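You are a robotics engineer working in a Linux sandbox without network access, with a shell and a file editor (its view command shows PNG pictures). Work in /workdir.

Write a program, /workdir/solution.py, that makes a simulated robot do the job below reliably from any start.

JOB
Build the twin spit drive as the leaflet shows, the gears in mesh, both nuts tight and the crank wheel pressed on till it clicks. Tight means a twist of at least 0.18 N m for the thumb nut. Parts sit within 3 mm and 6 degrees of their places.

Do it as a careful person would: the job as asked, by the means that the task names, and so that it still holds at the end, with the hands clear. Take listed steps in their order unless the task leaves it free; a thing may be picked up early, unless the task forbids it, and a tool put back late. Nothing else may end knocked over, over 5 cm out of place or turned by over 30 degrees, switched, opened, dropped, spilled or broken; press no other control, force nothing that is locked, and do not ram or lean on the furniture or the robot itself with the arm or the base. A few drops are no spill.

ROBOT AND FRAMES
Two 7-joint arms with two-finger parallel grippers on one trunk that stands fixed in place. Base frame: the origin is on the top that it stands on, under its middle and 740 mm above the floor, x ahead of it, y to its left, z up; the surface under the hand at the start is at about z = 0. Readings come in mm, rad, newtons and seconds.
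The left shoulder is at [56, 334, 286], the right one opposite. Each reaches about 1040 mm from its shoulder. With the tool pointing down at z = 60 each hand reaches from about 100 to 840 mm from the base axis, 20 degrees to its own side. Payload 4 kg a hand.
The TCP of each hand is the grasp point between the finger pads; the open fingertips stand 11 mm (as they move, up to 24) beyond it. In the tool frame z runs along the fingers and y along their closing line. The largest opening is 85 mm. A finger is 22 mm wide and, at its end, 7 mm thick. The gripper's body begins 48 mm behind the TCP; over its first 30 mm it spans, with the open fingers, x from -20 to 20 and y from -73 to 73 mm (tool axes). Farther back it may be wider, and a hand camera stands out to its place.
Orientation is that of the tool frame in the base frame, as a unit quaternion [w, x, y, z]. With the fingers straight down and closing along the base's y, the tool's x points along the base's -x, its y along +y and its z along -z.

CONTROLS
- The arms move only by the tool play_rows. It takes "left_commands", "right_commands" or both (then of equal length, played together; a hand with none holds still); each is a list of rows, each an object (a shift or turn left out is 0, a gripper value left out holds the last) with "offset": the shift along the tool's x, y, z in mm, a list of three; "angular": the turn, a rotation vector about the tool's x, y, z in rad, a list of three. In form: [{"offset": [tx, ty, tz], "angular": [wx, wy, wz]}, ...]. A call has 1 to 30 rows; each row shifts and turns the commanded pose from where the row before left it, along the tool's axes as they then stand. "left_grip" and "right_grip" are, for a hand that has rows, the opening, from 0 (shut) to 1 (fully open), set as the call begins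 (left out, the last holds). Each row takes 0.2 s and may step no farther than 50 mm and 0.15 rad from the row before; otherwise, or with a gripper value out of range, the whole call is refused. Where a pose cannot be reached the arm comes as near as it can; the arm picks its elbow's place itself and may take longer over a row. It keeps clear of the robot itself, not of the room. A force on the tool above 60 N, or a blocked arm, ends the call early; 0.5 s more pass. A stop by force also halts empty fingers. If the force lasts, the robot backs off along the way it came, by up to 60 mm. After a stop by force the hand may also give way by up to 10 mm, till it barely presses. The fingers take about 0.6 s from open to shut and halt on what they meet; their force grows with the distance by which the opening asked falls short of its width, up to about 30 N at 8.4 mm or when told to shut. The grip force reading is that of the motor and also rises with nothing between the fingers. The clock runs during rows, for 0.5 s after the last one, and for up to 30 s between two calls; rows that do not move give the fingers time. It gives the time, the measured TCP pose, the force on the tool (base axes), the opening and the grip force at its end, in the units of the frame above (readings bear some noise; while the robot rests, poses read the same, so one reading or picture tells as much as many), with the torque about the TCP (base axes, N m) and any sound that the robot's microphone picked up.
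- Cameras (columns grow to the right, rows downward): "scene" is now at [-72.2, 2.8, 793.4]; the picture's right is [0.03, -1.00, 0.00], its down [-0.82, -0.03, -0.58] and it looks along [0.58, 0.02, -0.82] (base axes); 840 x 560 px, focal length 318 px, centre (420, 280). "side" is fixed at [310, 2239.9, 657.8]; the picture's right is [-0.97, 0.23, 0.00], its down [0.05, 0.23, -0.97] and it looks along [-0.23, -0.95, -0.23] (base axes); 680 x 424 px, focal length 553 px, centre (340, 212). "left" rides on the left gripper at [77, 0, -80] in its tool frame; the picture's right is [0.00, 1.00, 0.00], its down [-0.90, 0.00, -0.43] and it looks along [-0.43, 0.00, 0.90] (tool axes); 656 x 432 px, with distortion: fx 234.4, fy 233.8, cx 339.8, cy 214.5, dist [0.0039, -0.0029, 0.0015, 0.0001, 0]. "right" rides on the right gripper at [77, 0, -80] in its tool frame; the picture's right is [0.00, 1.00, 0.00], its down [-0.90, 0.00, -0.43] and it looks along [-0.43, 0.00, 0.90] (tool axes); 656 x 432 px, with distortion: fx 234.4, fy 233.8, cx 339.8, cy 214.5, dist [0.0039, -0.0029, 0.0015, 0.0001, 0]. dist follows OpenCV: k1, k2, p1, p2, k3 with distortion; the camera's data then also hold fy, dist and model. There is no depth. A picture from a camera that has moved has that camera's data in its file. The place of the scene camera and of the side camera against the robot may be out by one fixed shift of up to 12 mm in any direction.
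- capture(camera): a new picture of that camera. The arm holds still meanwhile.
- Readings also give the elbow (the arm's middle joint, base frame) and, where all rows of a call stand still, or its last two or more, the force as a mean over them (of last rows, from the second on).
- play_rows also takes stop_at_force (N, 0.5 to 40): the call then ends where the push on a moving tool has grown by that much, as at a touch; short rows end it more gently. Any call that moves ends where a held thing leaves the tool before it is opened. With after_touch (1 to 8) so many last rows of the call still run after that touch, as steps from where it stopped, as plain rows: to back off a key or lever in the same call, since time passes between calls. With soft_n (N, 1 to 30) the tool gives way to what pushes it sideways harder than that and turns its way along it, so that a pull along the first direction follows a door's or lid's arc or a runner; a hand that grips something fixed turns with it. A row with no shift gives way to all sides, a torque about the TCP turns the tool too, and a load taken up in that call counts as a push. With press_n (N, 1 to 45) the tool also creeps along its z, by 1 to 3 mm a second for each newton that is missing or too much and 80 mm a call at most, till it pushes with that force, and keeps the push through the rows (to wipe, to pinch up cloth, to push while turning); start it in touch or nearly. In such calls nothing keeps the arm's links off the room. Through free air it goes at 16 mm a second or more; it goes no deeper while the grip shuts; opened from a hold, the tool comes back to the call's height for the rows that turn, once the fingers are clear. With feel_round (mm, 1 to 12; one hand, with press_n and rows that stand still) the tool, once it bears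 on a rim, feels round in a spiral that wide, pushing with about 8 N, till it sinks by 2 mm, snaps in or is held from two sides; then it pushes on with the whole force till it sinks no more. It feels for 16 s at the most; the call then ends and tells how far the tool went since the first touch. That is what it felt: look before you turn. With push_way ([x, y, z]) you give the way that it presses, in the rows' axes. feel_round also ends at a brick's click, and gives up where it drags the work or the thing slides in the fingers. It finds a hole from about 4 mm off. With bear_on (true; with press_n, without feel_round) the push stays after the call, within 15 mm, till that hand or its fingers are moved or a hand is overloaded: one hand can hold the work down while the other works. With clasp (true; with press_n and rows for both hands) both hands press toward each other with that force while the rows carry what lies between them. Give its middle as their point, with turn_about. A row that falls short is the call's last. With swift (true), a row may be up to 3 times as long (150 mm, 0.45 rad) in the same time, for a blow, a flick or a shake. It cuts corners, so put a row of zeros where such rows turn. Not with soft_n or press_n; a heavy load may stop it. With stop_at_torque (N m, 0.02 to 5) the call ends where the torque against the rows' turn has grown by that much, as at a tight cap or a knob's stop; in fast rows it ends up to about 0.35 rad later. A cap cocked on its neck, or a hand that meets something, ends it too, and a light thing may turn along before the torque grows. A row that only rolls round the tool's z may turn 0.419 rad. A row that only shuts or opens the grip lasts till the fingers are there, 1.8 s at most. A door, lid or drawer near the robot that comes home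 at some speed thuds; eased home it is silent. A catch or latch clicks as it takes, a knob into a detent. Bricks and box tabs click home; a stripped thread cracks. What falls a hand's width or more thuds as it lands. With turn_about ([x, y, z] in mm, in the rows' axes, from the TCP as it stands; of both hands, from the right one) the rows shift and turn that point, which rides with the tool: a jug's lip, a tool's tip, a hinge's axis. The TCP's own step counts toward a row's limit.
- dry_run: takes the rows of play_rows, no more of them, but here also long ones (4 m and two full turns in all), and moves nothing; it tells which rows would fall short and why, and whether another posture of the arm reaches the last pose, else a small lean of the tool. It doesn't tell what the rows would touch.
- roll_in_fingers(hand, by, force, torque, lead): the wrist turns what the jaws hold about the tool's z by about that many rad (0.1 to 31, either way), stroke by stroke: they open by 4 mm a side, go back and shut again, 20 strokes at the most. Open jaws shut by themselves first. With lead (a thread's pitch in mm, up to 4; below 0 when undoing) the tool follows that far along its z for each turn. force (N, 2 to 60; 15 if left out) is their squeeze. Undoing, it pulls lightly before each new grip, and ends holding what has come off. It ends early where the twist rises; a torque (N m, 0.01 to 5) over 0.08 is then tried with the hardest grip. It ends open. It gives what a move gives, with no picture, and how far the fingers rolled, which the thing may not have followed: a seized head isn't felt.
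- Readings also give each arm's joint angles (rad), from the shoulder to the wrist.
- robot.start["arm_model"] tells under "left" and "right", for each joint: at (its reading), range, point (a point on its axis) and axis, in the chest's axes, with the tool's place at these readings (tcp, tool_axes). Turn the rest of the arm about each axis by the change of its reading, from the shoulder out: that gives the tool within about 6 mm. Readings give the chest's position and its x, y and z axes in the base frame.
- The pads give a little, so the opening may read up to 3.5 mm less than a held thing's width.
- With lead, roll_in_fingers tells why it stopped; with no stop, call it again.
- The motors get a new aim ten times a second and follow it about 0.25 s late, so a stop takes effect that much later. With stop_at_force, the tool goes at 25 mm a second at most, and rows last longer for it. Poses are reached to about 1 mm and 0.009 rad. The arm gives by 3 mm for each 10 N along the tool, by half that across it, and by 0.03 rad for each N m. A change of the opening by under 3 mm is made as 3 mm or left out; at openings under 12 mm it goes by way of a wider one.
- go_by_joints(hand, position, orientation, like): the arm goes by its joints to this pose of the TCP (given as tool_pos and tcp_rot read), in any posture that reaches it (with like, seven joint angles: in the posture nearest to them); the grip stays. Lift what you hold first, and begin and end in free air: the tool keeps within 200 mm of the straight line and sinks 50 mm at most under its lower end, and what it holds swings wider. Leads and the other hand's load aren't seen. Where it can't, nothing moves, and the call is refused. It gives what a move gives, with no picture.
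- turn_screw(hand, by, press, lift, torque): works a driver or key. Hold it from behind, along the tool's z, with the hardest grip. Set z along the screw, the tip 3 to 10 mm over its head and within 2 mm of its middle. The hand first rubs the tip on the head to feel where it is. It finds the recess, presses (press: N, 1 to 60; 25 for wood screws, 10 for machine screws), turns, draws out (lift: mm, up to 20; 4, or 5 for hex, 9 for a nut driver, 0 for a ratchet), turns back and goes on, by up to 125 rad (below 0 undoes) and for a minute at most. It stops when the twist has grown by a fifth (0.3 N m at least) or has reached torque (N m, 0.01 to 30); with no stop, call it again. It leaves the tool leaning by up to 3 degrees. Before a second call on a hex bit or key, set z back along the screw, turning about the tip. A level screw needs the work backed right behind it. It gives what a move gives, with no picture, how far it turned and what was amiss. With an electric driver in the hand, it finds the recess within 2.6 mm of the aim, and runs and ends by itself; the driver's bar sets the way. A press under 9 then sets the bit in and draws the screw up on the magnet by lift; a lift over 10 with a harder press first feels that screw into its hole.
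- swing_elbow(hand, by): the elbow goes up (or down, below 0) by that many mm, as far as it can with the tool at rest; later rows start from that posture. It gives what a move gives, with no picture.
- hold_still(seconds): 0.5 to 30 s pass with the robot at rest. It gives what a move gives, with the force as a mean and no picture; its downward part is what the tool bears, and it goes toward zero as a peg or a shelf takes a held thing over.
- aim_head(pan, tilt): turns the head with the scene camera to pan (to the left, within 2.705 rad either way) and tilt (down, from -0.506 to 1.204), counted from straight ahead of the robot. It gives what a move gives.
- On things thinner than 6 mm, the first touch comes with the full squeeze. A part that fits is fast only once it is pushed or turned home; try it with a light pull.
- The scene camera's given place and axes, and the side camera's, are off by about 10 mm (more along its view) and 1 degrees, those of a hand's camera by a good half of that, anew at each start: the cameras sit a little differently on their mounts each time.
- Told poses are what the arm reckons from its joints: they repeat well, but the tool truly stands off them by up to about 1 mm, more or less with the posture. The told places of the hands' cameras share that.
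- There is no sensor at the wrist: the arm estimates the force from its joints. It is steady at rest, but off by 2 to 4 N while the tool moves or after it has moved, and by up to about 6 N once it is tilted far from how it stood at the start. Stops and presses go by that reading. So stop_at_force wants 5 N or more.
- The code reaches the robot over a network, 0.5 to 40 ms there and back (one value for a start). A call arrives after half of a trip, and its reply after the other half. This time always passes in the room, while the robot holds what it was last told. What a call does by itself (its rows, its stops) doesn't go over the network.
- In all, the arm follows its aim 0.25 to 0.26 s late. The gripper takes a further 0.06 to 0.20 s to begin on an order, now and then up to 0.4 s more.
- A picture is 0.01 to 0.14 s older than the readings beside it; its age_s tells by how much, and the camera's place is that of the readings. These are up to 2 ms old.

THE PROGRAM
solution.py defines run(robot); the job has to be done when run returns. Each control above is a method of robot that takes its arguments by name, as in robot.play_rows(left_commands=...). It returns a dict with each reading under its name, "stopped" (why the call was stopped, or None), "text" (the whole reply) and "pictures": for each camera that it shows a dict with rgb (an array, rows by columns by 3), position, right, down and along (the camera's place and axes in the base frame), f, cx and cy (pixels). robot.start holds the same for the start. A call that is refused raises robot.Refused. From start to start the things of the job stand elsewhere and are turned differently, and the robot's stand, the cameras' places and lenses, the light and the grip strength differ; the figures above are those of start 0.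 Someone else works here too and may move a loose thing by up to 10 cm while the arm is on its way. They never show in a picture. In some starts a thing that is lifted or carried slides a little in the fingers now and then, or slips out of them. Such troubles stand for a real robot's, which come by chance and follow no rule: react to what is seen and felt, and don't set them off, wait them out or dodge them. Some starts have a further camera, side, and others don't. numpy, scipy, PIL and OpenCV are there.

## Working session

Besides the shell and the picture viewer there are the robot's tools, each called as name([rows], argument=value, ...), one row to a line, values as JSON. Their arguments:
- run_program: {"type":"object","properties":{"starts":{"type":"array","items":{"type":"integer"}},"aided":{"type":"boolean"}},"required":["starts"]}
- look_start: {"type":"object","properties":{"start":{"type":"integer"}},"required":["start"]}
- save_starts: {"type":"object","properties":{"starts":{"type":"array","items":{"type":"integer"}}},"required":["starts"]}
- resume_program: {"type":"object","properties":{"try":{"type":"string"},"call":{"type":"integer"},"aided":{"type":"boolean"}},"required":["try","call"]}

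Start 0 reads:
clock: 0.0
left_tool_pos: [445.5, 312.7, 335.1]
left_tcp_rot: [0.001, -0.002, 1.0, -0.001]
left_force: [0.0, 0.0, 0.0]
left_moment: [0.0, 0.0, 0.0]
left_grip_width: 85.3
left_finger_force: 0.1
left_joint angles: [-0.857, 0.557, -1.487, 1.539, 0.553, 1.552, 2.515]
left_elbow: [192.8, 500.9, 646.9]
right_tool_pos: [371.5, -57.8, 328.9]
right_tcp_rot: [0.0, 0.0, 1.0, 0.0]
right_force: [0.0, 0.0, 0.0]
right_moment: [0.0, 0.0, 0.0]
right_grip_width: 85.3
right_finger_force: 0.0
right_joint angles: [0.555, 0.262, -0.213, 1.489, 0.056, 1.398, 2.37]
right_elbow: [153.9, -278.1, 693.0]
chest position: [-0.1, -0.1, 285.8]
chest axes: [[1.0, 0.0004, 0.0], [-0.0004, 1.0, 0.0], [0.0, 0.0, 1.0]]
head pan, tilt: [0.031, 0.958]
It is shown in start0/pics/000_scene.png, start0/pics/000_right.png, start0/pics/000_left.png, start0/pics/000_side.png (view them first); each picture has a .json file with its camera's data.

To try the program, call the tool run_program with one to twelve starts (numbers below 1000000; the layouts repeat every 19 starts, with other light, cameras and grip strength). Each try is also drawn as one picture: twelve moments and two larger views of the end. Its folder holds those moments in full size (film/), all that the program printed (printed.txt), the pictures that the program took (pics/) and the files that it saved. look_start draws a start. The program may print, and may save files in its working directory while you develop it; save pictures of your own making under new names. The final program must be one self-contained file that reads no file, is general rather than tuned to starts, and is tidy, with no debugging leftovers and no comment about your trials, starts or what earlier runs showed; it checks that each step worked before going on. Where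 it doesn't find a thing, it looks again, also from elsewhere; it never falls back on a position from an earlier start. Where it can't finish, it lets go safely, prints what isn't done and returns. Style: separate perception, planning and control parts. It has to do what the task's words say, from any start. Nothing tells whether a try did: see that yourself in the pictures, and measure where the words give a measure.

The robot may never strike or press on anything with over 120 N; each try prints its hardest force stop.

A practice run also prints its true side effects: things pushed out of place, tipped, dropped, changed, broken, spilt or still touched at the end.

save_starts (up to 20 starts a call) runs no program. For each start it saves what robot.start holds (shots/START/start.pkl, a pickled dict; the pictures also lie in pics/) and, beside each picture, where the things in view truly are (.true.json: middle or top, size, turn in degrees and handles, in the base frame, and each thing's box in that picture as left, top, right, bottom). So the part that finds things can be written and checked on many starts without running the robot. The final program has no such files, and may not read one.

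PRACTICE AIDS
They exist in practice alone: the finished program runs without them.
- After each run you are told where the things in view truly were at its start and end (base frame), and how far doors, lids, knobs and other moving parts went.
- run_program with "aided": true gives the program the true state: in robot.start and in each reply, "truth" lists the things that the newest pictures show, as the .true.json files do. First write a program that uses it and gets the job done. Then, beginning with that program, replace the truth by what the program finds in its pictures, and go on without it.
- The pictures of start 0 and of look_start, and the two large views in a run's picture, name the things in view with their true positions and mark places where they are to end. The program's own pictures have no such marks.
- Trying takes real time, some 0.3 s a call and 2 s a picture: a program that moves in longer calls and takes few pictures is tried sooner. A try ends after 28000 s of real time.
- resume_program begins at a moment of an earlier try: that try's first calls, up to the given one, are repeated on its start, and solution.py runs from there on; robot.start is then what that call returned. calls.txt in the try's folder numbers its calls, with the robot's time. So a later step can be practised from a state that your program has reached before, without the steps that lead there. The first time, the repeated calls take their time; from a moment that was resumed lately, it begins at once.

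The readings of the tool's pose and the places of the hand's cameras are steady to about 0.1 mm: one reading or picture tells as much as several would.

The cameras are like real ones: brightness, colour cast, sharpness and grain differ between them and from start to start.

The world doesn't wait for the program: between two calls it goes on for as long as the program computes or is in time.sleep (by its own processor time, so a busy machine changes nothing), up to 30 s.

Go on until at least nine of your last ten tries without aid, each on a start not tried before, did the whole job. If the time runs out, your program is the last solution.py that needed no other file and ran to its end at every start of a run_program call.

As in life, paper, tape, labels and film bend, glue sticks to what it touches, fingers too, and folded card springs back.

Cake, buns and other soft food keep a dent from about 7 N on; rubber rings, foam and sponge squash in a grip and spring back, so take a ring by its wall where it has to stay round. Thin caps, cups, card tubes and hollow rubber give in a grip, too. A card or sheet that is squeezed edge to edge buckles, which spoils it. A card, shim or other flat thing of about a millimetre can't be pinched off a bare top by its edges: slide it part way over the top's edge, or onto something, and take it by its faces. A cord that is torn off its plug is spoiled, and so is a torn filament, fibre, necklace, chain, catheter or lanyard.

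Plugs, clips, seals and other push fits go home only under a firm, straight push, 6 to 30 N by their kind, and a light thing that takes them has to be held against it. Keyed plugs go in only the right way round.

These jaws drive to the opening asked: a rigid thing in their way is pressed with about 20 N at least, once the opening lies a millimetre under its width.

```bash
cd /workdir; ls -laR . | head -50; cat start0/pics/*.json; nproc; free -g
```

```text
.:
total 16
drwxr-xr-x  4 agent agent 4096 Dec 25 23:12 .
drwxr-xr-x 22 root  root  4096 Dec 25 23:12 ..
drwxr-xr-x  2 agent agent 4096 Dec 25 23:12 pics
drwxr-xr-x  3 agent agent 4096 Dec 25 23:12 start0

./pics:
total 8
drwxr-xr-x 2 agent agent 4096 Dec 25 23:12 .
drwxr-xr-x 4 agent agent 4096 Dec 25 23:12 ..

./start0:
total 12
drwxr-xr-x 3 agent agent 4096 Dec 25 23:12 .
drwxr-xr-x 4 agent agent 4096 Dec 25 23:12 ..
drwxr-xr-x 2 agent agent 4096 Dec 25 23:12 pics

./start0/pics:
total 1984
drwxr-xr-x 2 agent agent   4096 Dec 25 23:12 .
drwxr-xr-x 3 agent agent   4096 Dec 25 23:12 ..
-rw-r--r-- 1 agent agent    271 Jan  1  1970 000_left.json
-rw-r--r-- 1 agent agent 431570 Jan  1  1970 000_left.png
-rw-r--r-- 1 agent agent    271 Jan  1  1970 000_right.json
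-rw-r--r-- 1 agent agent 460240 Jan  1  1970 000_right.png
-rw-r--r-- 1 agent agent    193 Jan  1  1970 000_scene.json
-rw-r--r-- 1 agent agent 675325 Jan  1  1970 000_scene.png
-rw-r--r-- 1 agent agent    194 Jan  1  1970 000_side.json
-rw-r--r-- 1 agent agent 432226 Jan  1  1970 000_side.png
{"position": [368.4, 312.9, 414.3], "right": [-0.0035, 1.0, -0.0012], "down": [0.9021, 0.0036, 0.4315], "along": [0.4315, 0.0004, -0.9021], "f": 234.4, "cx": 339.8, "cy": 214.5, "fy": 233.8, "dist": [0.0039, -0.0029, 0.0015, 0.0001, 0], "model": "radial", "age_s": 0.036}{"position": [294.9, -57.5, 409.2], "right": [0.0001, 1.0, -0.0009], "down": [0.9031, 0.0003, 0.4295], "along": [0.4295, -0.0009, -0.9031], "f": 234.4, "cx": 339.8, "cy": 214.5, "fy": 233.8, "dist": [0.0039, -0.0029, 0.0015, 0.0001, 0], "model": "radial", "age_s": 0.022}{"position": [-72.2, 2.8, 793.4], "right": [0.0319, -0.9995, 0.0], "down": [-0.8174, -0.0261, -0.5755], "along": [0.5752, 0.0183, -0.8178], "f": 317.7, "cx": 420.0, "cy": 280.0, "age_s": 0.036}{"position": [310.0, 2239.9, 657.8], "right": [-0.972, 0.2349, 0.0], "down": [0.0549, 0.227, -0.9723], "along": [-0.2284, -0.9451, -0.2335], "f": 553.1, "cx": 340.0, "cy": 212.0, "age_s": 0.038}2
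               total        used        free      shared  buff/cache   available
Mem:               3           0           3           0           0           3
Swap:              0           0           0
```

View /workdir/start0/pics/000_scene.png

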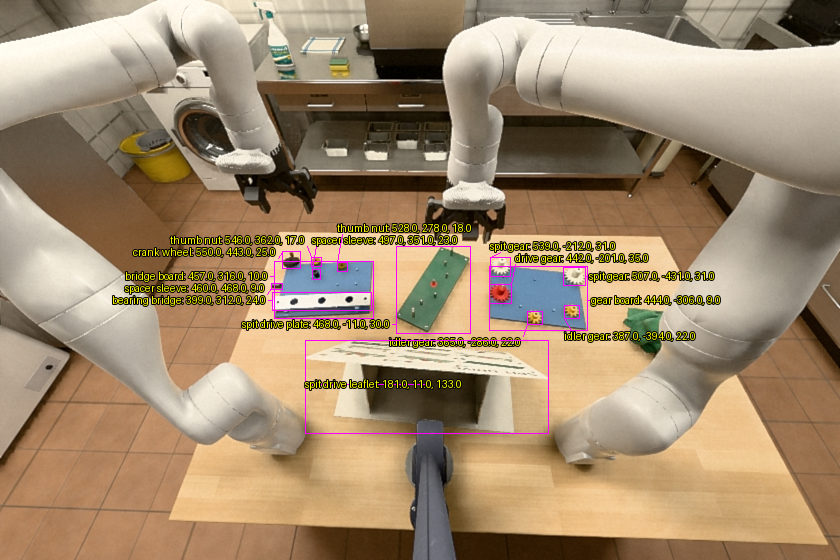

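View /workdir/start0/pics/000_right.png

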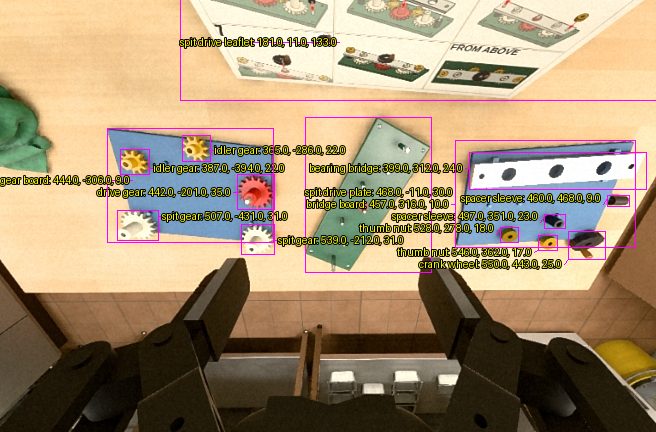

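View /workdir/start0/pics/000_left.png

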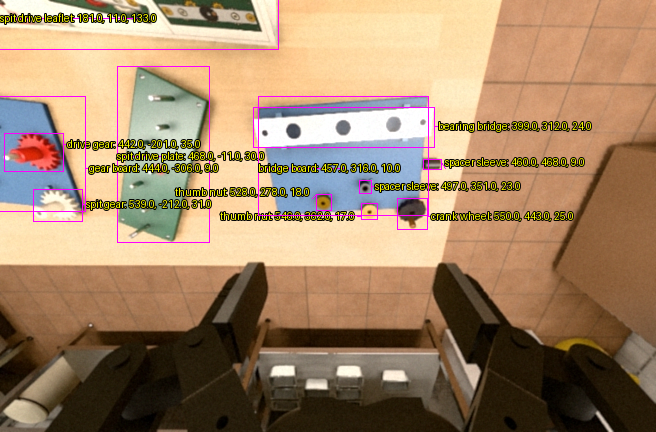

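View /workdir/start0/pics/000_side.png

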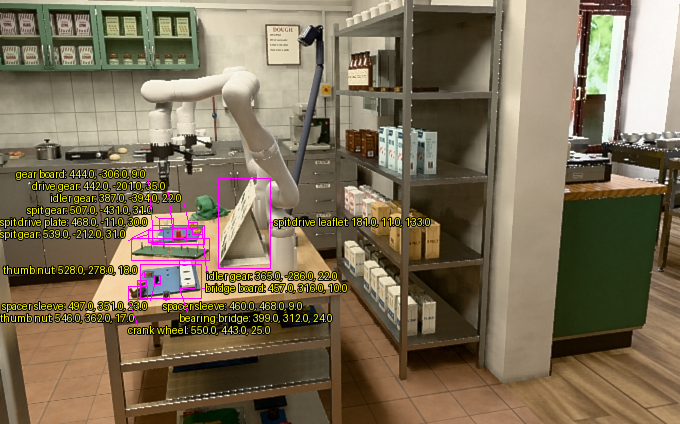

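save_starts(starts=[0,1,2,3,4,5,6,7,8,9,10,11,12,13,14,15,16,17,18,19])

```text
shots/0: start.pkl, pics/000_scene.true.json, pics/000_right.true.json, pics/000_left.true.json, pics/000_side.true.json
shots/1: start.pkl, pics/000_scene.true.json, pics/000_right.true.json, pics/000_left.true.json, pics/000_side.true.json
shots/2: start.pkl, pics/000_scene.true.json, pics/000_right.true.json, pics/000_left.true.json, pics/000_side.true.json
shots/3: start.pkl, pics/000_scene.true.json, pics/000_right.true.json, pics/000_left.true.json, pics/000_side.true.json
shots/4: start.pkl, pics/000_scene.true.json, pics/000_right.true.json, pics/000_left.true.json, pics/000_side.true.json
shots/5: start.pkl, pics/000_scene.true.json, pics/000_right.true.json, pics/000_left.true.json, pics/000_side.true.json
shots/6: start.pkl, pics/000_scene.true.json, pics/000_right.true.json, pics/000_left.true.json, pics/000_side.true.json
shots/7: start.pkl, pics/000_scene.true.json, pics/000_right.true.json, pics/000_left.true.json, pics/000_side.true.json
shots/8: start.pkl, pics/000_scene.true.json, pics/000_right.true.json, pics/000_left.true.json, pics/000_side.true.json
shots/9: start.pkl, pics/000_scene.true.json, pics/000_right.true.json, pics/000_left.true.json, pics/000_side.true.json
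shots/10: start.pkl, pics/000_scene.true.json, pics/000_right.true.json, pics/000_left.true.json, pics/000_side.true.json
shots/11: start.pkl, pics/000_scene.true.json, pics/000_right.true.json, pics/000_left.true.json, pics/000_side.true.json
shots/12: start.pkl, pics/000_scene.true.json, pics/000_right.true.json, pics/000_left.true.json, pics/000_side.true.json
shots/13: start.pkl, pics/000_scene.true.json, pics/000_right.true.json, pics/000_left.true.json, pics/000_side.true.json
shots/14: start.pkl, pics/000_scene.true.json, pics/000_right.true.json, pics/000_left.true.json, pics/000_side.true.json
shots/15: start.pkl, pics/000_scene.true.json, pics/000_right.true.json, pics/000_left.true.json, pics/000_side.true.json
shots/16: start.pkl, pics/000_scene.true.json, pics/000_right.true.json, pics/000_left.true.json, pics/000_side.true.json
shots/17: start.pkl, pics/000_scene.true.json, pics/000_right.true.json, pics/000_left.true.json, pics/000_side.true.json
shots/18: start.pkl, pics/000_scene.true.json, pics/000_right.true.json, pics/000_left.true.json, pics/000_side.true.json
shots/19: start.pkl, pics/000_scene.true.json, pics/000_right.true.json, pics/000_left.true.json, pics/000_side.true.json
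```

```bash
cd /workdir; ls shots/0 shots/0/pics; cat shots/0/pics/000_scene.true.json; echo; python3 -c "
import pickle
s=pickle.load(open('shots/0/start.pkl','rb'))
for k,v in s.items():
    if k=='pictures':
        for c,p in v.items(): print(c,{a:(b.shape if a=='rgb' else b) for a,b in p.items()})
    else: print(k,':',v)
"; python3 -V; pip list 2>/dev/null
```

```text
shots/0:
pics
start.pkl

shots/0/pics:
000_left.json
000_left.png
000_left.true.json
000_right.json
000_right.png
000_right.true.json
000_scene.json
000_scene.png
000_scene.true.json
000_side.json
000_side.png
000_side.true.json
{"time_s": 0.0, "things": [{"name": "spit drive plate", "centre": [468.0, -11.0, 30.0], "size": [290.0, 104.0, 60.0], "yaw": 153.0, "tilt": 0, "foot_top_z": [0.0, 60.0], "box": [396, 246, 470, 333]}, {"name": "spit gear", "centre": [507.0, -431.0, 31.0], "size": [62.0, 62.0, 41.0], "yaw": 54.0, "tilt": 0, "foot_top_z": [10.0, 51.0], "box": [563, 267, 585, 285]}, {"name": "idler gear", "centre": [387.0, -394.0, 22.0], "size": [41.0, 40.0, 24.0], "yaw": -124.0, "tilt": 0, "foot_top_z": [10.0, 35.0], "box": [564, 305, 579, 318]}, {"name": "drive gear", "centre": [442.0, -201.0, 35.0], "size": [62.0, 62.0, 50.0], "yaw": 113.0, "tilt": 0, "foot_top_z": [10.0, 60.0], "box": [489, 284, 511, 303]}, {"name": "idler gear", "centre": [365.0, -286.0, 22.0], "size": [41.0, 40.0, 24.0], "yaw": 129.0, "tilt": 0, "foot_top_z": [10.0, 35.0], "box": [527, 311, 542, 324]}, {"name": "spit gear", "centre": [539.0, -212.0, 31.0], "size": [62.0, 62.0, 41.0], "yaw": -178.0, "tilt": 0, "foot_top_z": [10.0, 51.0], "box": [490, 257, 510, 276]}, {"name": "spacer sleeve", "centre": [460.0, 468.0, 9.0], "size": [17.0, 18.0, 25.0], "yaw": -179.0, "tilt": 90, "foot_top_z": [-4.0, 21.0], "box": [271, 283, 282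, 289]}, {"name": "spacer sleeve", "centre": [497.0, 351.0, 23.0], "size": [17.0, 18.0, 25.0], "yaw": -144.0, "tilt": 0, "foot_top_z": [10.0, 35.0], "box": [312, 269, 320, 279]}, {"name": "bearing bridge", "centre": [399.0, 312.0, 24.0], "size": [276.0, 42.0, 8.0], "yaw": 94.0, "tilt": 0, "foot_top_z": [20.0, 28.0], "box": [272, 292, 371, 310]}, {"name": "thumb nut", "centre": [528.0, 278.0, 18.0], "size": [27.0, 28.0, 14.0], "yaw": -159.0, "tilt": 9, "foot_top_z": [8.0, 28.0], "box": [337, 262, 347, 271]}, {"name": "thumb nut", "centre": [546.0, 362.0, 17.0], "size": [27.0, 28.0, 14.0], "yaw": 159.0, "tilt": 0, "foot_top_z": [10.0, 24.0], "box": [311, 257, 321, 266]}, {"name": "crank wheel", "centre": [550.0, 443.0, 25.0], "size": [49.0, 52.0, 34.0], "yaw": 4.0, "tilt": 23, "foot_top_z": [0.0, 51.0], "box": [282, 251, 300, 268]}, {"name": "spit drive leaflet", "centre": [181.0, 11.0, 133.0], "size": [420.0, 193.0, 265.0], "yaw": 87.0, "tilt": 0, "foot_top_z": [0.0, 265.0], "box": [305, 340, 548, 433]}, {"name": "bridge board", "centre": [457.0, 316.0, 10.0], "size": [270.0, 190.0, 20.0], "yaw": 94.0, "tilt": 0, "foot_top_z": [0.0, 20.0], "box": [274, 261, 373, 318]}, {"name": "gear board", "centre": [444.0, -306.0, 9.0], "size": [262.0, 190.0, 18.0], "yaw": 83.0, "tilt": 0, "foot_top_z": [0.0, 18.0], "box": [489, 266, 587, 330]}]}
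stopped : None
text : clock: 0.0
left_tool_pos: [445.5, 312.7, 335.1]
left_tcp_rot: [0.001, -0.002, 1.0, -0.001]
left_force: [0.0, 0.0, 0.0]
left_moment: [0.0, 0.0, 0.0]
left_grip_width: 85.3
left_finger_force: 0.1
left_joint angles: [-0.857, 0.557, -1.487, 1.539, 0.553, 1.552, 2.515]
left_elbow: [192.8, 500.9, 646.9]
right_tool_pos: [371.5, -57.8, 328.9]
right_tcp_rot: [0.0, 0.0, 1.0, 0.0]
right_force: [0.0, 0.0, 0.0]
right_moment: [0.0, 0.0, 0.0]
right_grip_width: 85.3
right_finger_force: 0.0
right_joint angles: [0.555, 0.262, -0.213, 1.489, 0.056, 1.398, 2.37]
right_elbow: [153.9, -278.1, 693.0]
chest position: [-0.1, -0.1, 285.8]
chest axes: [[1.0, 0.0004, 0.0], [-0.0004, 1.0, 0.0], [0.0, 0.0, 1.0]]
head pan, tilt: [0.031, 0.958]
clock : 0.0
left_tool_pos : [445.5, 312.7, 335.1]
left_tcp_rot : [0.001, -0.002, 1.0, -0.001]
left_force : [0.0, 0.0, 0.0]
left_moment : [0.0, 0.0, 0.0]
left_grip_width : 85.3
left_finger_force : 0.1
left_joint angles : [-0.857, 0.557, -1.487, 1.539, 0.553, 1.552, 2.515]
left_elbow : [192.8, 500.9, 646.9]
right_tool_pos : [371.5, -57.8, 328.9]
right_tcp_rot : [0.0, 0.0, 1.0, 0.0]
right_force : [0.0, 0.0, 0.0]
right_moment : [0.0, 0.0, 0.0]
right_grip_width : 85.3
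right_finger_force : 0.0
right_joint angles : [0.555, 0.262, -0.213, 1.489, 0.056, 1.398, 2.37]
right_elbow : [153.9, -278.1, 693.0]
chest position : [-0.1, -0.1, 285.8]
chest axes : [[1.0, 0.0004, 0.0], [-0.0004, 1.0, 0.0], [0.0, 0.0, 1.0]]
head pan, tilt : [0.031, 0.958]
scene {'position': array([-72.2,   2.8, 793.4]), 'right': array([ 0.0319, -0.9995,  0.    ]), 'down': array([-0.8174, -0.0261, -0.5755]), 'along': array([ 0.5752,  0.0183, -0.8178]), 'f': 317.7, 'cx': 420.0, 'cy': 280.0, 'age_s': 0.036, 'rgb': (560, 840, 3)}
right {'position': array([294.9, -57.5, 409.2]), 'right': array([ 1.e-04,  1.e+00, -9.e-04]), 'down': array([9.031e-01, 3.000e-04, 4.295e-01]), 'along': array([ 4.295e-01, -9.000e-04, -9.031e-01]), 'f': 234.4, 'cx': 339.8, 'cy': 214.5, 'fy': 233.8, 'dist': array([ 0.0039, -0.0029,  0.0015,  0.0001,  0.    ]), 'model': 'radial', 'age_s': 0.022, 'rgb': (432, 656, 3)}
left {'position': array([368.4, 312.9, 414.3]), 'right': array([-0.0035,  1.    , -0.0012]), 'down': array([0.9021, 0.0036, 0.4315]), 'along': array([ 4.315e-01,  4.000e-04, -9.021e-01]), 'f': 234.4, 'cx': 339.8, 'cy': 214.5, 'fy': 233.8, 'dist': array([ 0.0039, -0.0029,  0.0015,  0.0001,  0.    ]), 'model': 'radial', 'age_s': 0.036, 'rgb': (432, 656, 3)}
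side {'position': array([ 310. , 2239.9,  657.8]), 'right': array([-0.972 ,  0.2349,  0.    ]), 'down': array([ 0.0549,  0.227 , -0.9723]), 'along': array([-0.2284, -0.9451, -0.2335]), 'f': 553.1, 'cx': 340.0, 'cy': 212.0, 'age_s': 0.038, 'rgb': (424, 680, 3)}
arm_model : {'left': {'at': [-0.85783, 0.55606, -1.48667, 1.53868, 0.55414, 1.55195, 2.51432], 'range': [[-3.05433, 3.05433], [-2.19911, 2.19911], [-3.05433, 3.05433], [0.03491, 2.53073], [-3.05433, 3.05433], [-2.04204, 2.04204], [-3.05433, 3.05433]], 'point': [[60.0, 330.0, -128.3], [55.9, 333.5, 0.0], [123.7, 421.7, 178.7], [193.3, 501.2, 360.8], [359.2, 374.9, 360.6], [445.0, 312.9, 358.7], [445.2, 312.6, 191.3]], 'axis': [[0.0, 0.0, -1.0], [-0.7564, 0.6541, 0.0], [0.3452, 0.3993, 0.8494], [0.49, 0.6951, -0.526], [0.8111, -0.5847, -0.0171], [0.5848, 0.8112, 0.0001], [0.0016, -0.0009, -1.0]], 'slides': [False, False, False, False, False, False, False], 'tcp': [445.4, 312.4, 49.2], 'tool_axes': [[-1.0, -0.0026, -0.0016], [-0.0026, 1.0, -0.001], [0.0016, -0.0009, -1.0]]}, 'right': {'at': [0.55449, 0.26128, -0.21363, 1.48911, 0.05568, 1.39801, 2.37016], 'range': [[-3.05433, 3.05433], [-2.19911, 2.19911], [-3.05433, 3.05433], [0.03491, 2.53073], [-3.05433, 3.05433], [-2.04204, 2.04204], [-3.05433, 3.05433]], 'point': [[60.0, -330.0, -128.3], [62.8, -334.6, 0.0], [112.4, -311.4, 203.3], [154.2, -278.1, 406.9], [297.1, -130.5, 371.2], [371.8, -57.7, 352.9], [371.6, -57.7, 185.4]], 'axis': [[0.0, 0.0, 1.0], [-0.5266, 0.8501, 0.0], [-0.2197, -0.1361, -0.966], [-0.6887, 0.7229, 0.0548], [-0.7065, -0.6862, 0.1729], [-0.6967, 0.7173, 0.0], [0.0007, 0.0006, 1.0]], 'slides': [False, False, False, False, False, False, False], 'tcp': [371.5, -57.7, 43.4], 'tool_axes': [[-1.0, 0.0006, 0.0007], [0.0006, 1.0, -0.0006], [-0.0007, -0.0006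, -1.0]]}}
Python 3.13.15
```

```bash
cd /workdir; python3 -c "
import json,pickle
for s in range(20):
    st=pickle.load(open(f'shots/{s}/start.pkl','rb'))
    print('---',s,st['left_tool_pos'],st['right_tool_pos'],st['chest position'],st['chest axes'][0],list(st['pictures']),st['pictures']['left']['f'],st['pictures']['left']['rgb'].shape,st['pictures']['scene']['f'],st['pictures']['scene']['position'])
    for t in json.load(open(f'shots/{s}/pics/000_scene.true.json'))['things']:
        print('  ',t['name'].ljust(20),t['centre'],t['size'],t['yaw'],t['tilt'],t['foot_top_z'])
" > /tmp/all.txt; grep -e --- /tmp/all.txt; sed -n 17,100p /tmp/all.txt; python3 -c "import cv2,scipy,numpy;print(cv2.__version__,scipy.__version__,numpy.__version__)"
```

```text
--- 0 [445.5, 312.7, 335.1] [371.5, -57.8, 328.9] [-0.1, -0.1, 285.8] [1.0, 0.0004, 0.0] ['scene', 'right', 'left', 'side'] 234.4 (432, 656, 3) 317.7 [-72.2   2.8 793.4]
--- 1 [461.4, 393.4, 292.9] [499.1, -335.3, 244.3] [0.1, -0.2, 285.9] [1.0, 0.0, 0.0] ['scene', 'right', 'left', 'side'] 234.4 (432, 656, 3) 356.9 [-64.8 -14.9 803.7]
--- 2 [523.0, 403.6, 333.2] [376.3, -11.8, 336.2] [0.0, -0.0, 285.9] [1.0, 0.0, 0.0] ['scene', 'right', 'left', 'side'] 234.4 (432, 656, 3) 316.8 [-63.4  17.2 806.2]
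--- 3 [542.8, 22.5, 311.5] [501.2, -436.9, 242.0] [0.1, -0.1, 285.7] [1.0, 0.0, 0.0] ['scene', 'right', 'left', 'side'] 234.4 (432, 656, 3) 424.1 [-88.4 -25.1 782.2]
--- 4 [449.0, 307.0, 279.6] [372.8, -49.7, 304.7] [-0.2, -0.1, 285.8] [1.0, 0.0, 0.0] ['scene', 'right', 'left', 'side'] 234.4 (432, 656, 3) 410.7 [-65.3   8.  801.8]
--- 5 [454.2, 556.8, 271.7] [376.7, 11.9, 246.4] [-0.1, -0.1, 285.8] [1.0, -0.0004, 0.0] ['scene', 'right', 'left', 'side'] 234.4 (432, 656, 3) 419.9 [-95.8  38.5 781.2]
--- 6 [438.3, 387.2, 295.7] [374.4, -36.0, 304.6] [-0.1, -0.1, 285.9] [1.0, 0.0004, 0.0] ['scene', 'right', 'left', 'side'] 234.4 (432, 656, 3) 370.2 [-70.7  11.3 795.8]
--- 7 [444.6, 116.8, 247.0] [485.1, -245.1, 297.5] [-0.1, 0.1, 285.7] [1.0, 0.0004, 0.0] ['scene', 'right', 'left', 'side'] 234.4 (432, 656, 3) 387.8 [-68.3 -16.3 799.6]
--- 8 [475.7, 262.6, 290.6] [449.1, -99.1, 319.5] [-0.2, -0.1, 285.6] [1.0, 0.0, 0.0] ['scene', 'right', 'left', 'side'] 234.4 (432, 656, 3) 318.1 [-73.4   3.9 792.1]
--- 9 [448.4, 307.4, 283.7] [376.1, -4.8, 257.1] [0.1, -0.1, 285.9] [1.0, 0.0004, 0.0] ['scene', 'right', 'left', 'side'] 234.4 (432, 656, 3) 403.9 [-74.3   5.8 791.4]
--- 10 [467.9, 340.7, 263.2] [457.6, -42.3, 261.2] [-0.0, -0.1, 285.9] [1.0, -0.0002, 0.0] ['scene', 'right', 'left', 'side'] 234.4 (432, 656, 3) 392.8 [ 922.6 1643.2 1201.5]
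--- 11 [364.7, 280.8, 346.5] [441.8, -127.3, 305.9] [-0.0, -0.1, 285.8] [1.0, -0.0002, 0.0] ['scene', 'right', 'left', 'side'] 234.4 (432, 656, 3) 769.3 [1780.9  679.7  668.4]
--- 12 [441.9, 608.8, 249.4] [375.4, 4.9, 246.9] [-0.1, -0.1, 285.9] [1.0, -0.0004, 0.0] ['scene', 'right', 'left', 'side'] 234.4 (432, 656, 3) 330.8 [-97.9  35.3 778.7]
--- 13 [376.2, -3.1, 349.3] [476.1, -518.7, 321.9] [-0.0, 0.1, 285.9] [1.0, 0.0, 0.0] ['scene', 'right', 'left', 'side'] 234.4 (432, 656, 3) 409.9 [-93.5 -35.1 781.6]
--- 14 [493.9, 226.7, 253.1] [430.3, -162.9, 280.3] [-0.0, 0.1, 285.8] [1.0, 0.0004, 0.0] ['scene', 'right', 'left', 'side'] 234.4 (432, 656, 3) 351.9 [-55.6   9.1 816.9]
--- 15 [442.1, 125.8, 307.2] [423.1, -181.9, 342.0] [-0.0, -0.0, 285.8] [1.0, 0.0, 0.0] ['scene', 'right', 'left', 'side'] 234.4 (432, 656, 3) 358.0 [-71.  -13.2 795.8]
--- 16 [493.9, 226.9, 284.7] [441.9, -125.8, 282.1] [-0.0, -0.0, 285.8] [1.0, 0.0, 0.0] ['scene', 'right', 'left', 'side'] 234.4 (432, 656, 3) 769.3 [1059.4 1348.3  568.8]
--- 17 [392.0, 376.9, 311.9] [499.1, -335.4, 244.2] [-0.1, -0.0, 285.8] [1.0, 0.0, 0.0] ['scene', 'right', 'left', 'side'] 234.4 (432, 656, 3) 428.5 [1452.1 1319.5  499.3]
--- 18 [488.2, 238.9, 331.0] [446.2, -111.8, 293.7] [-0.0, -0.1, 285.8] [1.0, 0.0, 0.0] ['scene', 'right', 'left', 'side'] 234.4 (432, 656, 3) 404.7 [-78.9  -7.9 787.1]
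--- 19 [492.9, 366.7, 291.1] [451.4, -87.1, 275.4] [-0.1, 0.1, 285.8] [1.0, 0.0004, 0.0] ['scene', 'right', 'left', 'side'] 234.4 (432, 656, 3) 374.7 [-72.1   1.1 793.6]
--- 1 [461.4, 393.4, 292.9] [499.1, -335.3, 244.3] [0.1, -0.2, 285.9] [1.0, 0.0, 0.0] ['scene', 'right', 'left', 'side'] 234.4 (432, 656, 3) 356.9 [-64.8 -14.9 803.7]
   spit drive plate     [497.0, 196.0, 30.0] [290.0, 104.0, 60.0] -162.0 0 [0.0, 60.0]
   spit gear            [306.0, -207.0, 31.0] [62.0, 62.0, 41.0] -14.0 0 [10.0, 51.0]
   idler gear           [245.0, -24.0, 22.0] [41.0, 40.0, 24.0] 167.0 0 [10.0, 35.0]
   drive gear           [369.0, -102.0, 35.0] [62.0, 62.0, 50.0] 44.0 0 [10.0, 60.0]
   idler gear           [312.0, 25.0, 22.0] [41.0, 40.0, 24.0] 79.0 0 [10.0, 35.0]
   spit gear            [435.0, -37.0, 31.0] [62.0, 62.0, 41.0] 44.0 0 [10.0, 51.0]
   spacer sleeve        [749.0, 396.0, 23.0] [17.0, 18.0, 25.0] 148.0 0 [10.0, 35.0]
   spacer sleeve        [782.0, 273.0, 9.0] [17.0, 18.0, 25.0] 135.0 90 [0.0, 17.0]
   bearing bridge       [716.0, 446.0, 24.0] [276.0, 42.0, 8.0] 44.0 0 [20.0, 28.0]
   thumb nut            [772.0, 339.0, 17.0] [27.0, 28.0, 14.0] 44.0 0 [10.0, 24.0]
   thumb nut            [815.0, 362.0, 17.0] [27.0, 28.0, 14.0] -100.0 0 [10.0, 24.0]
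   crank wheel          [866.0, 445.0, 27.0] [49.0, 52.0, 34.0] -13.0 0 [10.0, 44.0]
   spit drive leaflet   [364.0, 427.0, 133.0] [420.0, 193.0, 265.0] 39.0 0 [0.0, 265.0]
   gear board           [334.0, -66.0, 9.0] [262.0, 190.0, 18.0] 44.0 0 [0.0, 18.0]
   bridge board         [757.0, 405.0, 10.0] [270.0, 190.0, 20.0] 44.0 0 [0.0, 20.0]
--- 2 [523.0, 403.6, 333.2] [376.3, -11.8, 336.2] [0.0, -0.0, 285.9] [1.0, 0.0, 0.0] ['scene', 'right', 'left', 'side'] 234.4 (432, 656, 3) 316.8 [-63.4  17.2 806.2]
   spit drive plate     [484.0, 138.0, 30.0] [290.0, 104.0, 60.0] 85.0 0 [0.0, 60.0]
   spit gear            [522.0, -307.0, 28.0] [62.0, 62.0, 41.0] 49.0 17 [-4.0, 60.0]
   idler gear           [517.0, -109.0, 22.0] [41.0, 40.0, 24.0] 85.0 0 [10.0, 35.0]
   drive gear           [578.0, -168.0, 35.0] [62.0, 62.0, 50.0] 86.0 0 [10.0, 60.0]
   idler gear           [441.0, -278.0, 22.0] [41.0, 40.0, 24.0] -119.0 0 [10.0, 35.0]
   spit gear            [425.0, -100.0, 28.0] [62.0, 62.0, 41.0] 21.0 16 [-3.0, 59.0]
   spacer sleeve        [615.0, 460.0, 13.0] [17.0, 18.0, 25.0] 15.0 0 [0.0, 25.0]
   spacer sleeve        [571.0, 578.0, 23.0] [17.0, 18.0, 25.0] -31.0 0 [10.0, 35.0]
   bearing bridge       [453.0, 462.0, 24.0] [276.0, 42.0, 8.0] 92.0 0 [20.0, 28.0]
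   thumb nut            [546.0, 395.0, 17.0] [27.0, 28.0, 14.0] -91.0 0 [10.0, 24.0]
   thumb nut            [613.0, 521.0, 9.0] [27.0, 28.0, 14.0] -104.0 22 [-4.0, 22.0]
   crank wheel          [544.0, 510.0, 27.0] [49.0, 52.0, 34.0] 92.0 0 [10.0, 44.0]
   bridge board         [511.0, 464.0, 10.0] [270.0, 190.0, 20.0] 92.0 0 [0.0, 20.0]
   spit drive leaflet   [266.0, 250.0, 133.0] [420.0, 193.0, 265.0] 85.0 0 [0.0, 265.0]
   gear board           [528.0, -165.0, 9.0] [262.0, 190.0, 18.0] 86.0 0 [0.0, 18.0]
--- 3 [542.8, 22.5, 311.5] [501.2, -436.9, 242.0] [0.1, -0.1, 285.7] [1.0, 0.0, 0.0] ['scene', 'right', 'left', 'side'] 234.4 (432, 656, 3) 424.1 [-88.4 -25.1 782.2]
   spit drive plate     [438.0, -177.0, 30.0] [290.0, 104.0, 60.0] -123.0 0 [0.0, 60.0]
   spit gear            [-55.0, -189.0, 28.0] [62.0, 62.0, 41.0] -63.0 16 [-3.0, 59.0]
   idler gear           [15.0, -87.0, 22.0] [41.0, 40.0, 24.0] -130.0 0 [10.0, 35.0]
   drive gear           [88.0, -210.0, 35.0] [62.0, 62.0, 50.0] 0.0 0 [10.0, 60.0]
   idler gear           [155.0, -55.0, 19.0] [41.0, 40.0, 24.0] 143.0 24 [-4.0, 42.0]
   spit gear            [193.0, -253.0, 31.0] [62.0, 62.0, 41.0] 38.0 0 [10.0, 51.0]
   spacer sleeve        [751.0, -151.0, 23.0] [17.0, 18.0, 25.0] -25.0 0 [10.0, 35.0]
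   spacer sleeve        [608.0, -237.0, 23.0] [17.0, 18.0, 25.0] 4.0 0 [10.0, 35.0]
   bearing bridge       [715.0, -100.0, 24.0] [276.0, 42.0, 8.0] 0.0 0 [20.0, 28.0]
   thumb nut            [705.0, -263.0, 9.0] [27.0, 28.0, 14.0] 122.0 21 [-4.0, 23.0]
   thumb nut            [771.0, -245.0, 17.0] [27.0, 28.0, 14.0] 145.0 0 [10.0, 24.0]
   crank wheel          [838.0, -185.0, 27.0] [49.0, 52.0, 34.0] 88.0 0 [10.0, 44.0]
   spit drive leaflet   [425.0, 163.0, 133.0] [420.0, 193.0, 265.0] -14.0 0 [0.0, 265.0]
   bridge board         [715.0, -158.0, 10.0] [270.0, 190.0, 20.0] 0.0 0 [0.0, 20.0]
--- 4 [449.0, 307.0, 279.6] [372.8, -49.7, 304.7] [-0.2, -0.1, 285.8] [1.0, 0.0, 0.0] ['scene', 'right', 'left', 'side'] 234.4 (432, 656, 3) 410.7 [-65.3   8.  801.8]
   spit drive plate     [505.0, 45.0, 30.0] [290.0, 104.0, 60.0] 165.0 0 [0.0, 60.0]
   spit gear            [501.0, -378.0, 31.0] [62.0, 62.0, 41.0] -9.0 0 [10.0, 51.0]
   idler gear           [464.0, -265.0, 22.0] [41.0, 40.0, 24.0] -53.0 0 [10.0, 35.0]
   drive gear           [572.0, -271.0, 35.0] [62.0, 62.0, 50.0] 83.0 0 [10.0, 60.0]
   idler gear           [442.0, -158.0, 22.0] [41.0, 40.0, 24.0] 17.0 0 [10.0, 35.0]
   spit gear            [535.0, -152.0, 31.0] [62.0, 62.0, 41.0] -10.0 0 [10.0, 51.0]
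   spacer sleeve        [506.0, 379.0, 23.0] [17.0, 18.0, 25.0] -37.0 0 [10.0, 35.0]
   spacer sleeve        [547.0, 493.0, 23.0] [17.0, 18.0, 25.0] -40.0 0 [10.0, 35.0]
   bearing bridge       [442.0, 416.0, 24.0] [276.0, 42.0, 8.0] 75.0 0 [20.0, 28.0]
   thumb nut            [563.0, 324.0, 17.0] [27.0, 28.0, 14.0] 37.0 0 [10.0, 24.0]
   thumb nut            [524.0, 255.0, 17.0] [27.0, 28.0, 14.0] 61.0 0 [10.0, 24.0]
   crank wheel          [606.0, 384.0, 24.0] [49.0, 52.0, 34.0] -157.0 17 [-3.0, 50.0]
   bridge board         [498.0, 401.0, 10.0] [270.0, 190.0, 20.0] 75.0 0 [0.0, 20.0]
   spit drive leaflet   [185.0, 38.0, 133.0] [420.0, 193.0, 265.0] 85.0 0 [0.0, 265.0]
   gear board           [523.0, -265.0, 9.0] [262.0, 190.0, 18.0] 83.0 0 [0.0, 18.0]
--- 5 [454.2, 556.8, 271.7] [376.7, 11.9, 246.4] [-0.1, -0.1, 285.8] [1.0, -0.0004, 0.0] ['scene', 'right', 'left', 'side'] 234.4 (432, 656, 3) 419.9 [-95.8  38.5 781.2]
   spit drive plate     [407.0, 157.0, 30.0] [290.0, 104.0, 60.0] 175.0 0 [0.0, 60.0]
   spit gear            [859.0, 234.0, 27.0] [62.0, 62.0, 41.0] 86.0 14 [-1.0, 55.0]
   idler gear           [835.0, 91.0, 22.0] [41.0, 40.0, 24.0] -76.0 0 [10.0, 35.0]
   drive gear           [764.0, 237.0, 35.0] [62.0, 62.0, 50.0] -72.0 0 [10.0, 60.0]
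   idler gear           [626.0, 72.0, 22.0] [41.0, 40.0, 24.0] 28.0 0 [10.0, 35.0]
   spit gear            [647.0, 248.0, 31.0] [62.0, 62.0, 41.0] 109.0 0 [10.0, 51.0]
   spacer sleeve        [245.0, 166.0, 9.0] [17.0, 18.0, 25.0] 91.0 90 [-4.0, 21.0]
   spacer sleeve        [42.0, 245.0, 23.0] [17.0, 18.0, 25.0] -37.0 0 [10.0, 35.0]
   bearing bridge       [85.0, 102.0, 24.0] [276.0, 42.0, 8.0] 180.0 0 [20.0, 28.0]
   thumb nut            [186.0, 239.0, 17.0] [27.0, 28.0, 14.0] 67.0 0 [10.0, 24.0]
   thumb nut            [22.0, 177.0, 17.0] [27.0, 28.0, 14.0] 90.0 0 [10.0, 24.0]
   crank wheel          [-39.0, 180.0, 27.0] [49.0, 52.0, 34.0] -152.0 0 [10.0, 44.0]
   spit drive leaflet   [391.0, -172.0, 133.0] [420.0, 193.0, 265.0] -173.0 0 [0.0, 265.0]
   bridge board         [85.0, 160.0, 10.0] [270.0, 190.0, 20.0] 180.0 0 [0.0, 20.0]
   gear board           [712.0, 160.0, 9.0] [262.0, 190.0, 18.0] 180.0 0 [0.0, 18.0]
--- 6 [438.3, 387.2, 295.7] [374.4, -36.0, 304.6] [-0.1, -0.1, 285.9] [1.0, 0.0004, 0.0] ['scene', 'right', 'left', 'side'] 234.4 (432, 656, 3) 370.2 [-70.7  11.3 795.8]
   spit drive plate     [476.0, 143.0, 30.0] [290.0, 104.0, 60.0] -92.0 0 [0.0, 60.0]
   spit gear            [587.0, -278.0, 31.0] [62.0, 62.0, 41.0] -163.0 0 [10.0, 51.0]
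   idler gear           [437.0, -187.0, 22.0] [41.0, 40.0, 24.0] 122.0 0 [10.0, 35.0]
   drive gear           [436.0, -283.0, 35.0] [62.0, 62.0, 50.0] 7.0 0 [10.0, 60.0]
4.12.0 1.16.1 2.3.5
```

```bash
cd /workdir; mkdir -p v; python3 -c "
import pickle,numpy as np,cv2
ims=[]
for s in range(20):
    st=pickle.load(open(f'shots/{s}/start.pkl','rb'))
    im=st['pictures']['scene']['rgb'][...,::-1]
    im=im[170:450,180:680].copy()
    cv2.putText(im,str(s),(5,20),0,.7,(0,0,255),2)
    ims.append(im)
cv2.imwrite('v/scenes.png',np.vstack([np.hstack(ims[i*4:i*4+4]) for i in range(5)]))
"
```

```text
(no output)
```

View /workdir/v/scenes.png

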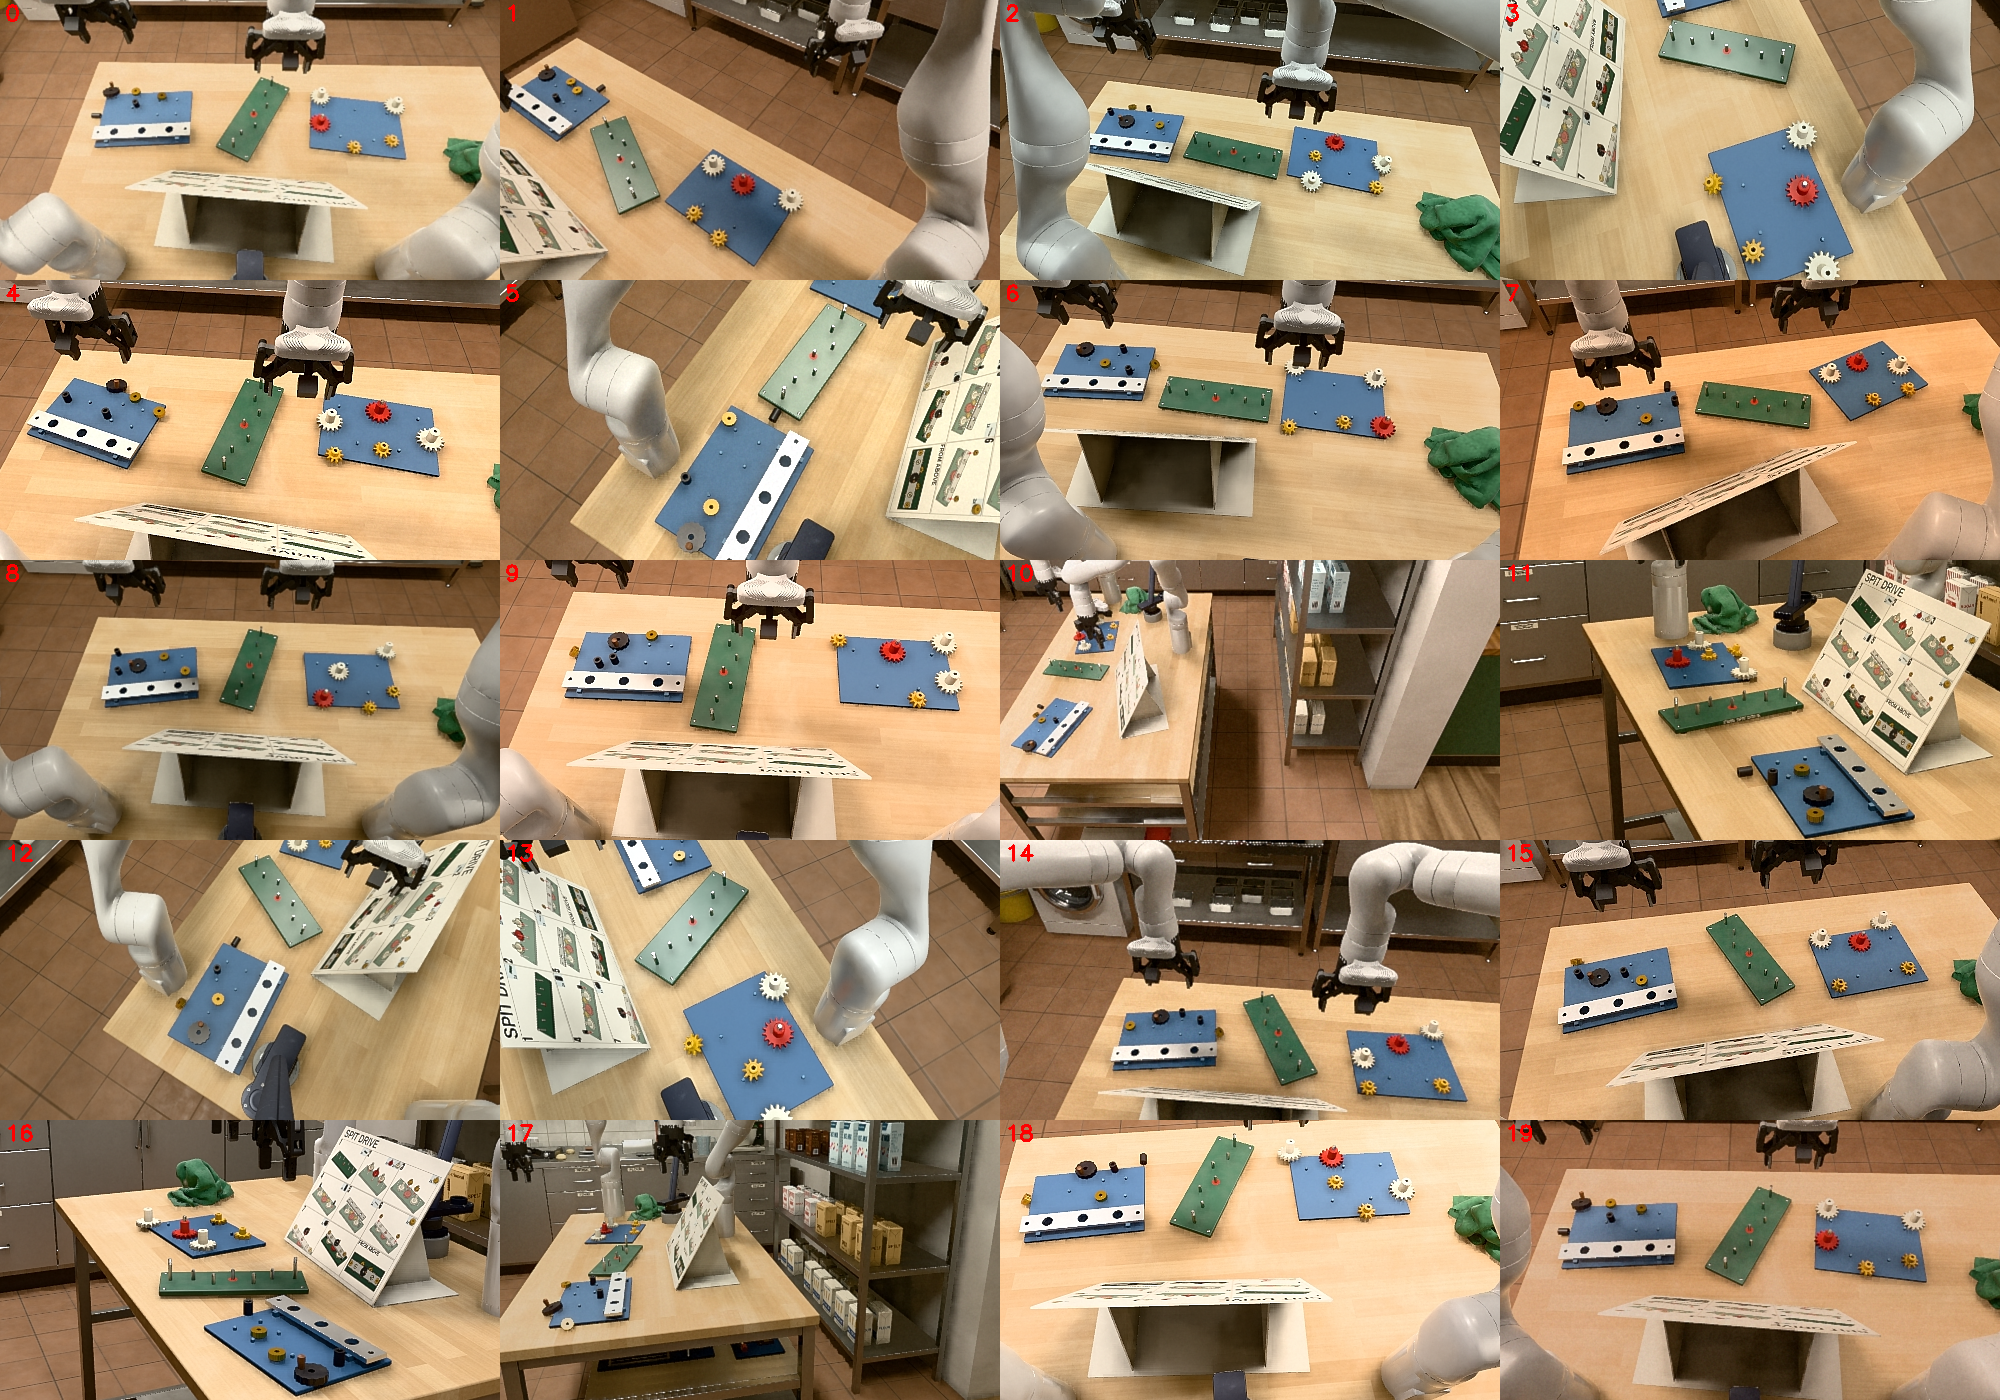

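```bash
cd /workdir; cat > plot_layouts.py <<'E'
import json,pickle,numpy as np,cv2,glob
def things(s):
    out=[]
    for c in ['scene','right','left','side']:
        try: T=json.load(open(f'shots/{s}/pics/000_{c}.true.json'))['things']
        except: continue
        for t in T:
            if not any(o['name']==t['name'] and o['centre']==t['centre'] for o in out): out.append(t)
    return out
if __name__=='__main__':
  ims=[]
  col={'spit drive plate':(0,130,0),'spit gear':(150,150,150),'idler gear':(0,200,255),'drive gear':(0,0,255),'spacer sleeve':(0,0,0),'bearing bridge':(120,120,120),'thumb nut':(0,120,180),'crank wheel':(80,0,80),'spit drive leaflet':(0,180,180),'bridge board':(255,100,0),'gear board':(255,100,0)}
  for s in range(20):
    im=np.full((380,480,3),255,np.uint8)
    P=lambda x,y:(int(240-y*.3),int(310-x*.3))
    T=things(s)
    for t in T:
        x,y,z=t['centre'];a=np.radians(t['yaw']);w,h=t['size'][:2]
        c=col.get(t['name'],(255,0,255))
        if w<70:
            cv2.circle(im,P(x,y),int(w*.15)+1,c,-1 if t['tilt']<3 else 1)
        else:
            pts=[P(x+np.cos(a)*i*w/2-np.sin(a)*j*h/2,y+np.sin(a)*i*w/2+np.cos(a)*j*h/2) for i,j in[(1,1),(1,-1),(-1,-1),(-1,1)]]
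            cv2.polylines(im,[np.array(pts)],True,c,1)
    for y in(330,-330): cv2.circle(im,P(60,y),15,(0,0,0),2)
    cv2.circle(im,P(0,0),3,(0,0,0),2)
    cv2.putText(im,f'{s} n={len(T)}',(5,20),0,.7,(0,0,255),2)
    cv2.rectangle(im,(0,0),(479,379),(0,0,0))
    ims.append(im)
    print(s,[(t['name'],t['tilt']) for t in T if t['tilt']>2 ],[t['name'] for t in T if t['name'] not in col])
  cv2.imwrite('v/layouts.png',np.vstack([np.hstack(ims[i*4:i*4+4]) for i in range(5)]))
E
python3 plot_layouts.py
python3 -c "
import pickle,cv2
for s in (11,16):
  st=pickle.load(open(f'shots/{s}/start.pkl','rb'))
  im=st['pictures']['scene']['rgb'][...,::-1]
  cv2.imwrite(f'v/leaf{s}.png',cv2.resize(im[160:460,300:680],None,fx=4,fy=4,interpolation=cv2.INTER_CUBIC))
"
```

```text
0 [('spacer sleeve', 90), ('thumb nut', 9), ('crank wheel', 23)] []
1 [('spacer sleeve', 90)] []
2 [('spit gear', 17), ('spit gear', 16), ('thumb nut', 22)] []
3 [('spit gear', 16), ('idler gear', 24), ('thumb nut', 21)] []
4 [('crank wheel', 17)] []
5 [('spit gear', 14), ('spacer sleeve', 90)] []
6 [('idler gear', 25), ('thumb nut', 40)] []
7 [('spacer sleeve', 90)] ['heater guard']
8 [('spit gear', 17), ('idler gear', 29), ('thumb nut', 9)] []
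9 [('thumb nut', 42)] []
10 [('spacer sleeve', 90), ('thumb nut', 22)] []
11 [('idler gear', 22), ('spacer sleeve', 90)] []
12 [('idler gear', 25), ('spacer sleeve', 90), ('thumb nut', 48)] []
13 [('spit gear', 17), ('idler gear', 21)] []
14 [('spit gear', 17), ('thumb nut', 46)] ['heater guard']
15 [('spit gear', 15), ('thumb nut', 41)] []
16 [] []
17 [('thumb nut', 48), ('crank wheel', 19)] []
18 [('spit gear', 16), ('spacer sleeve', 90), ('thumb nut', 43)] []
19 [('spacer sleeve', 90), ('thumb nut', 9), ('crank wheel', 23)] []
```

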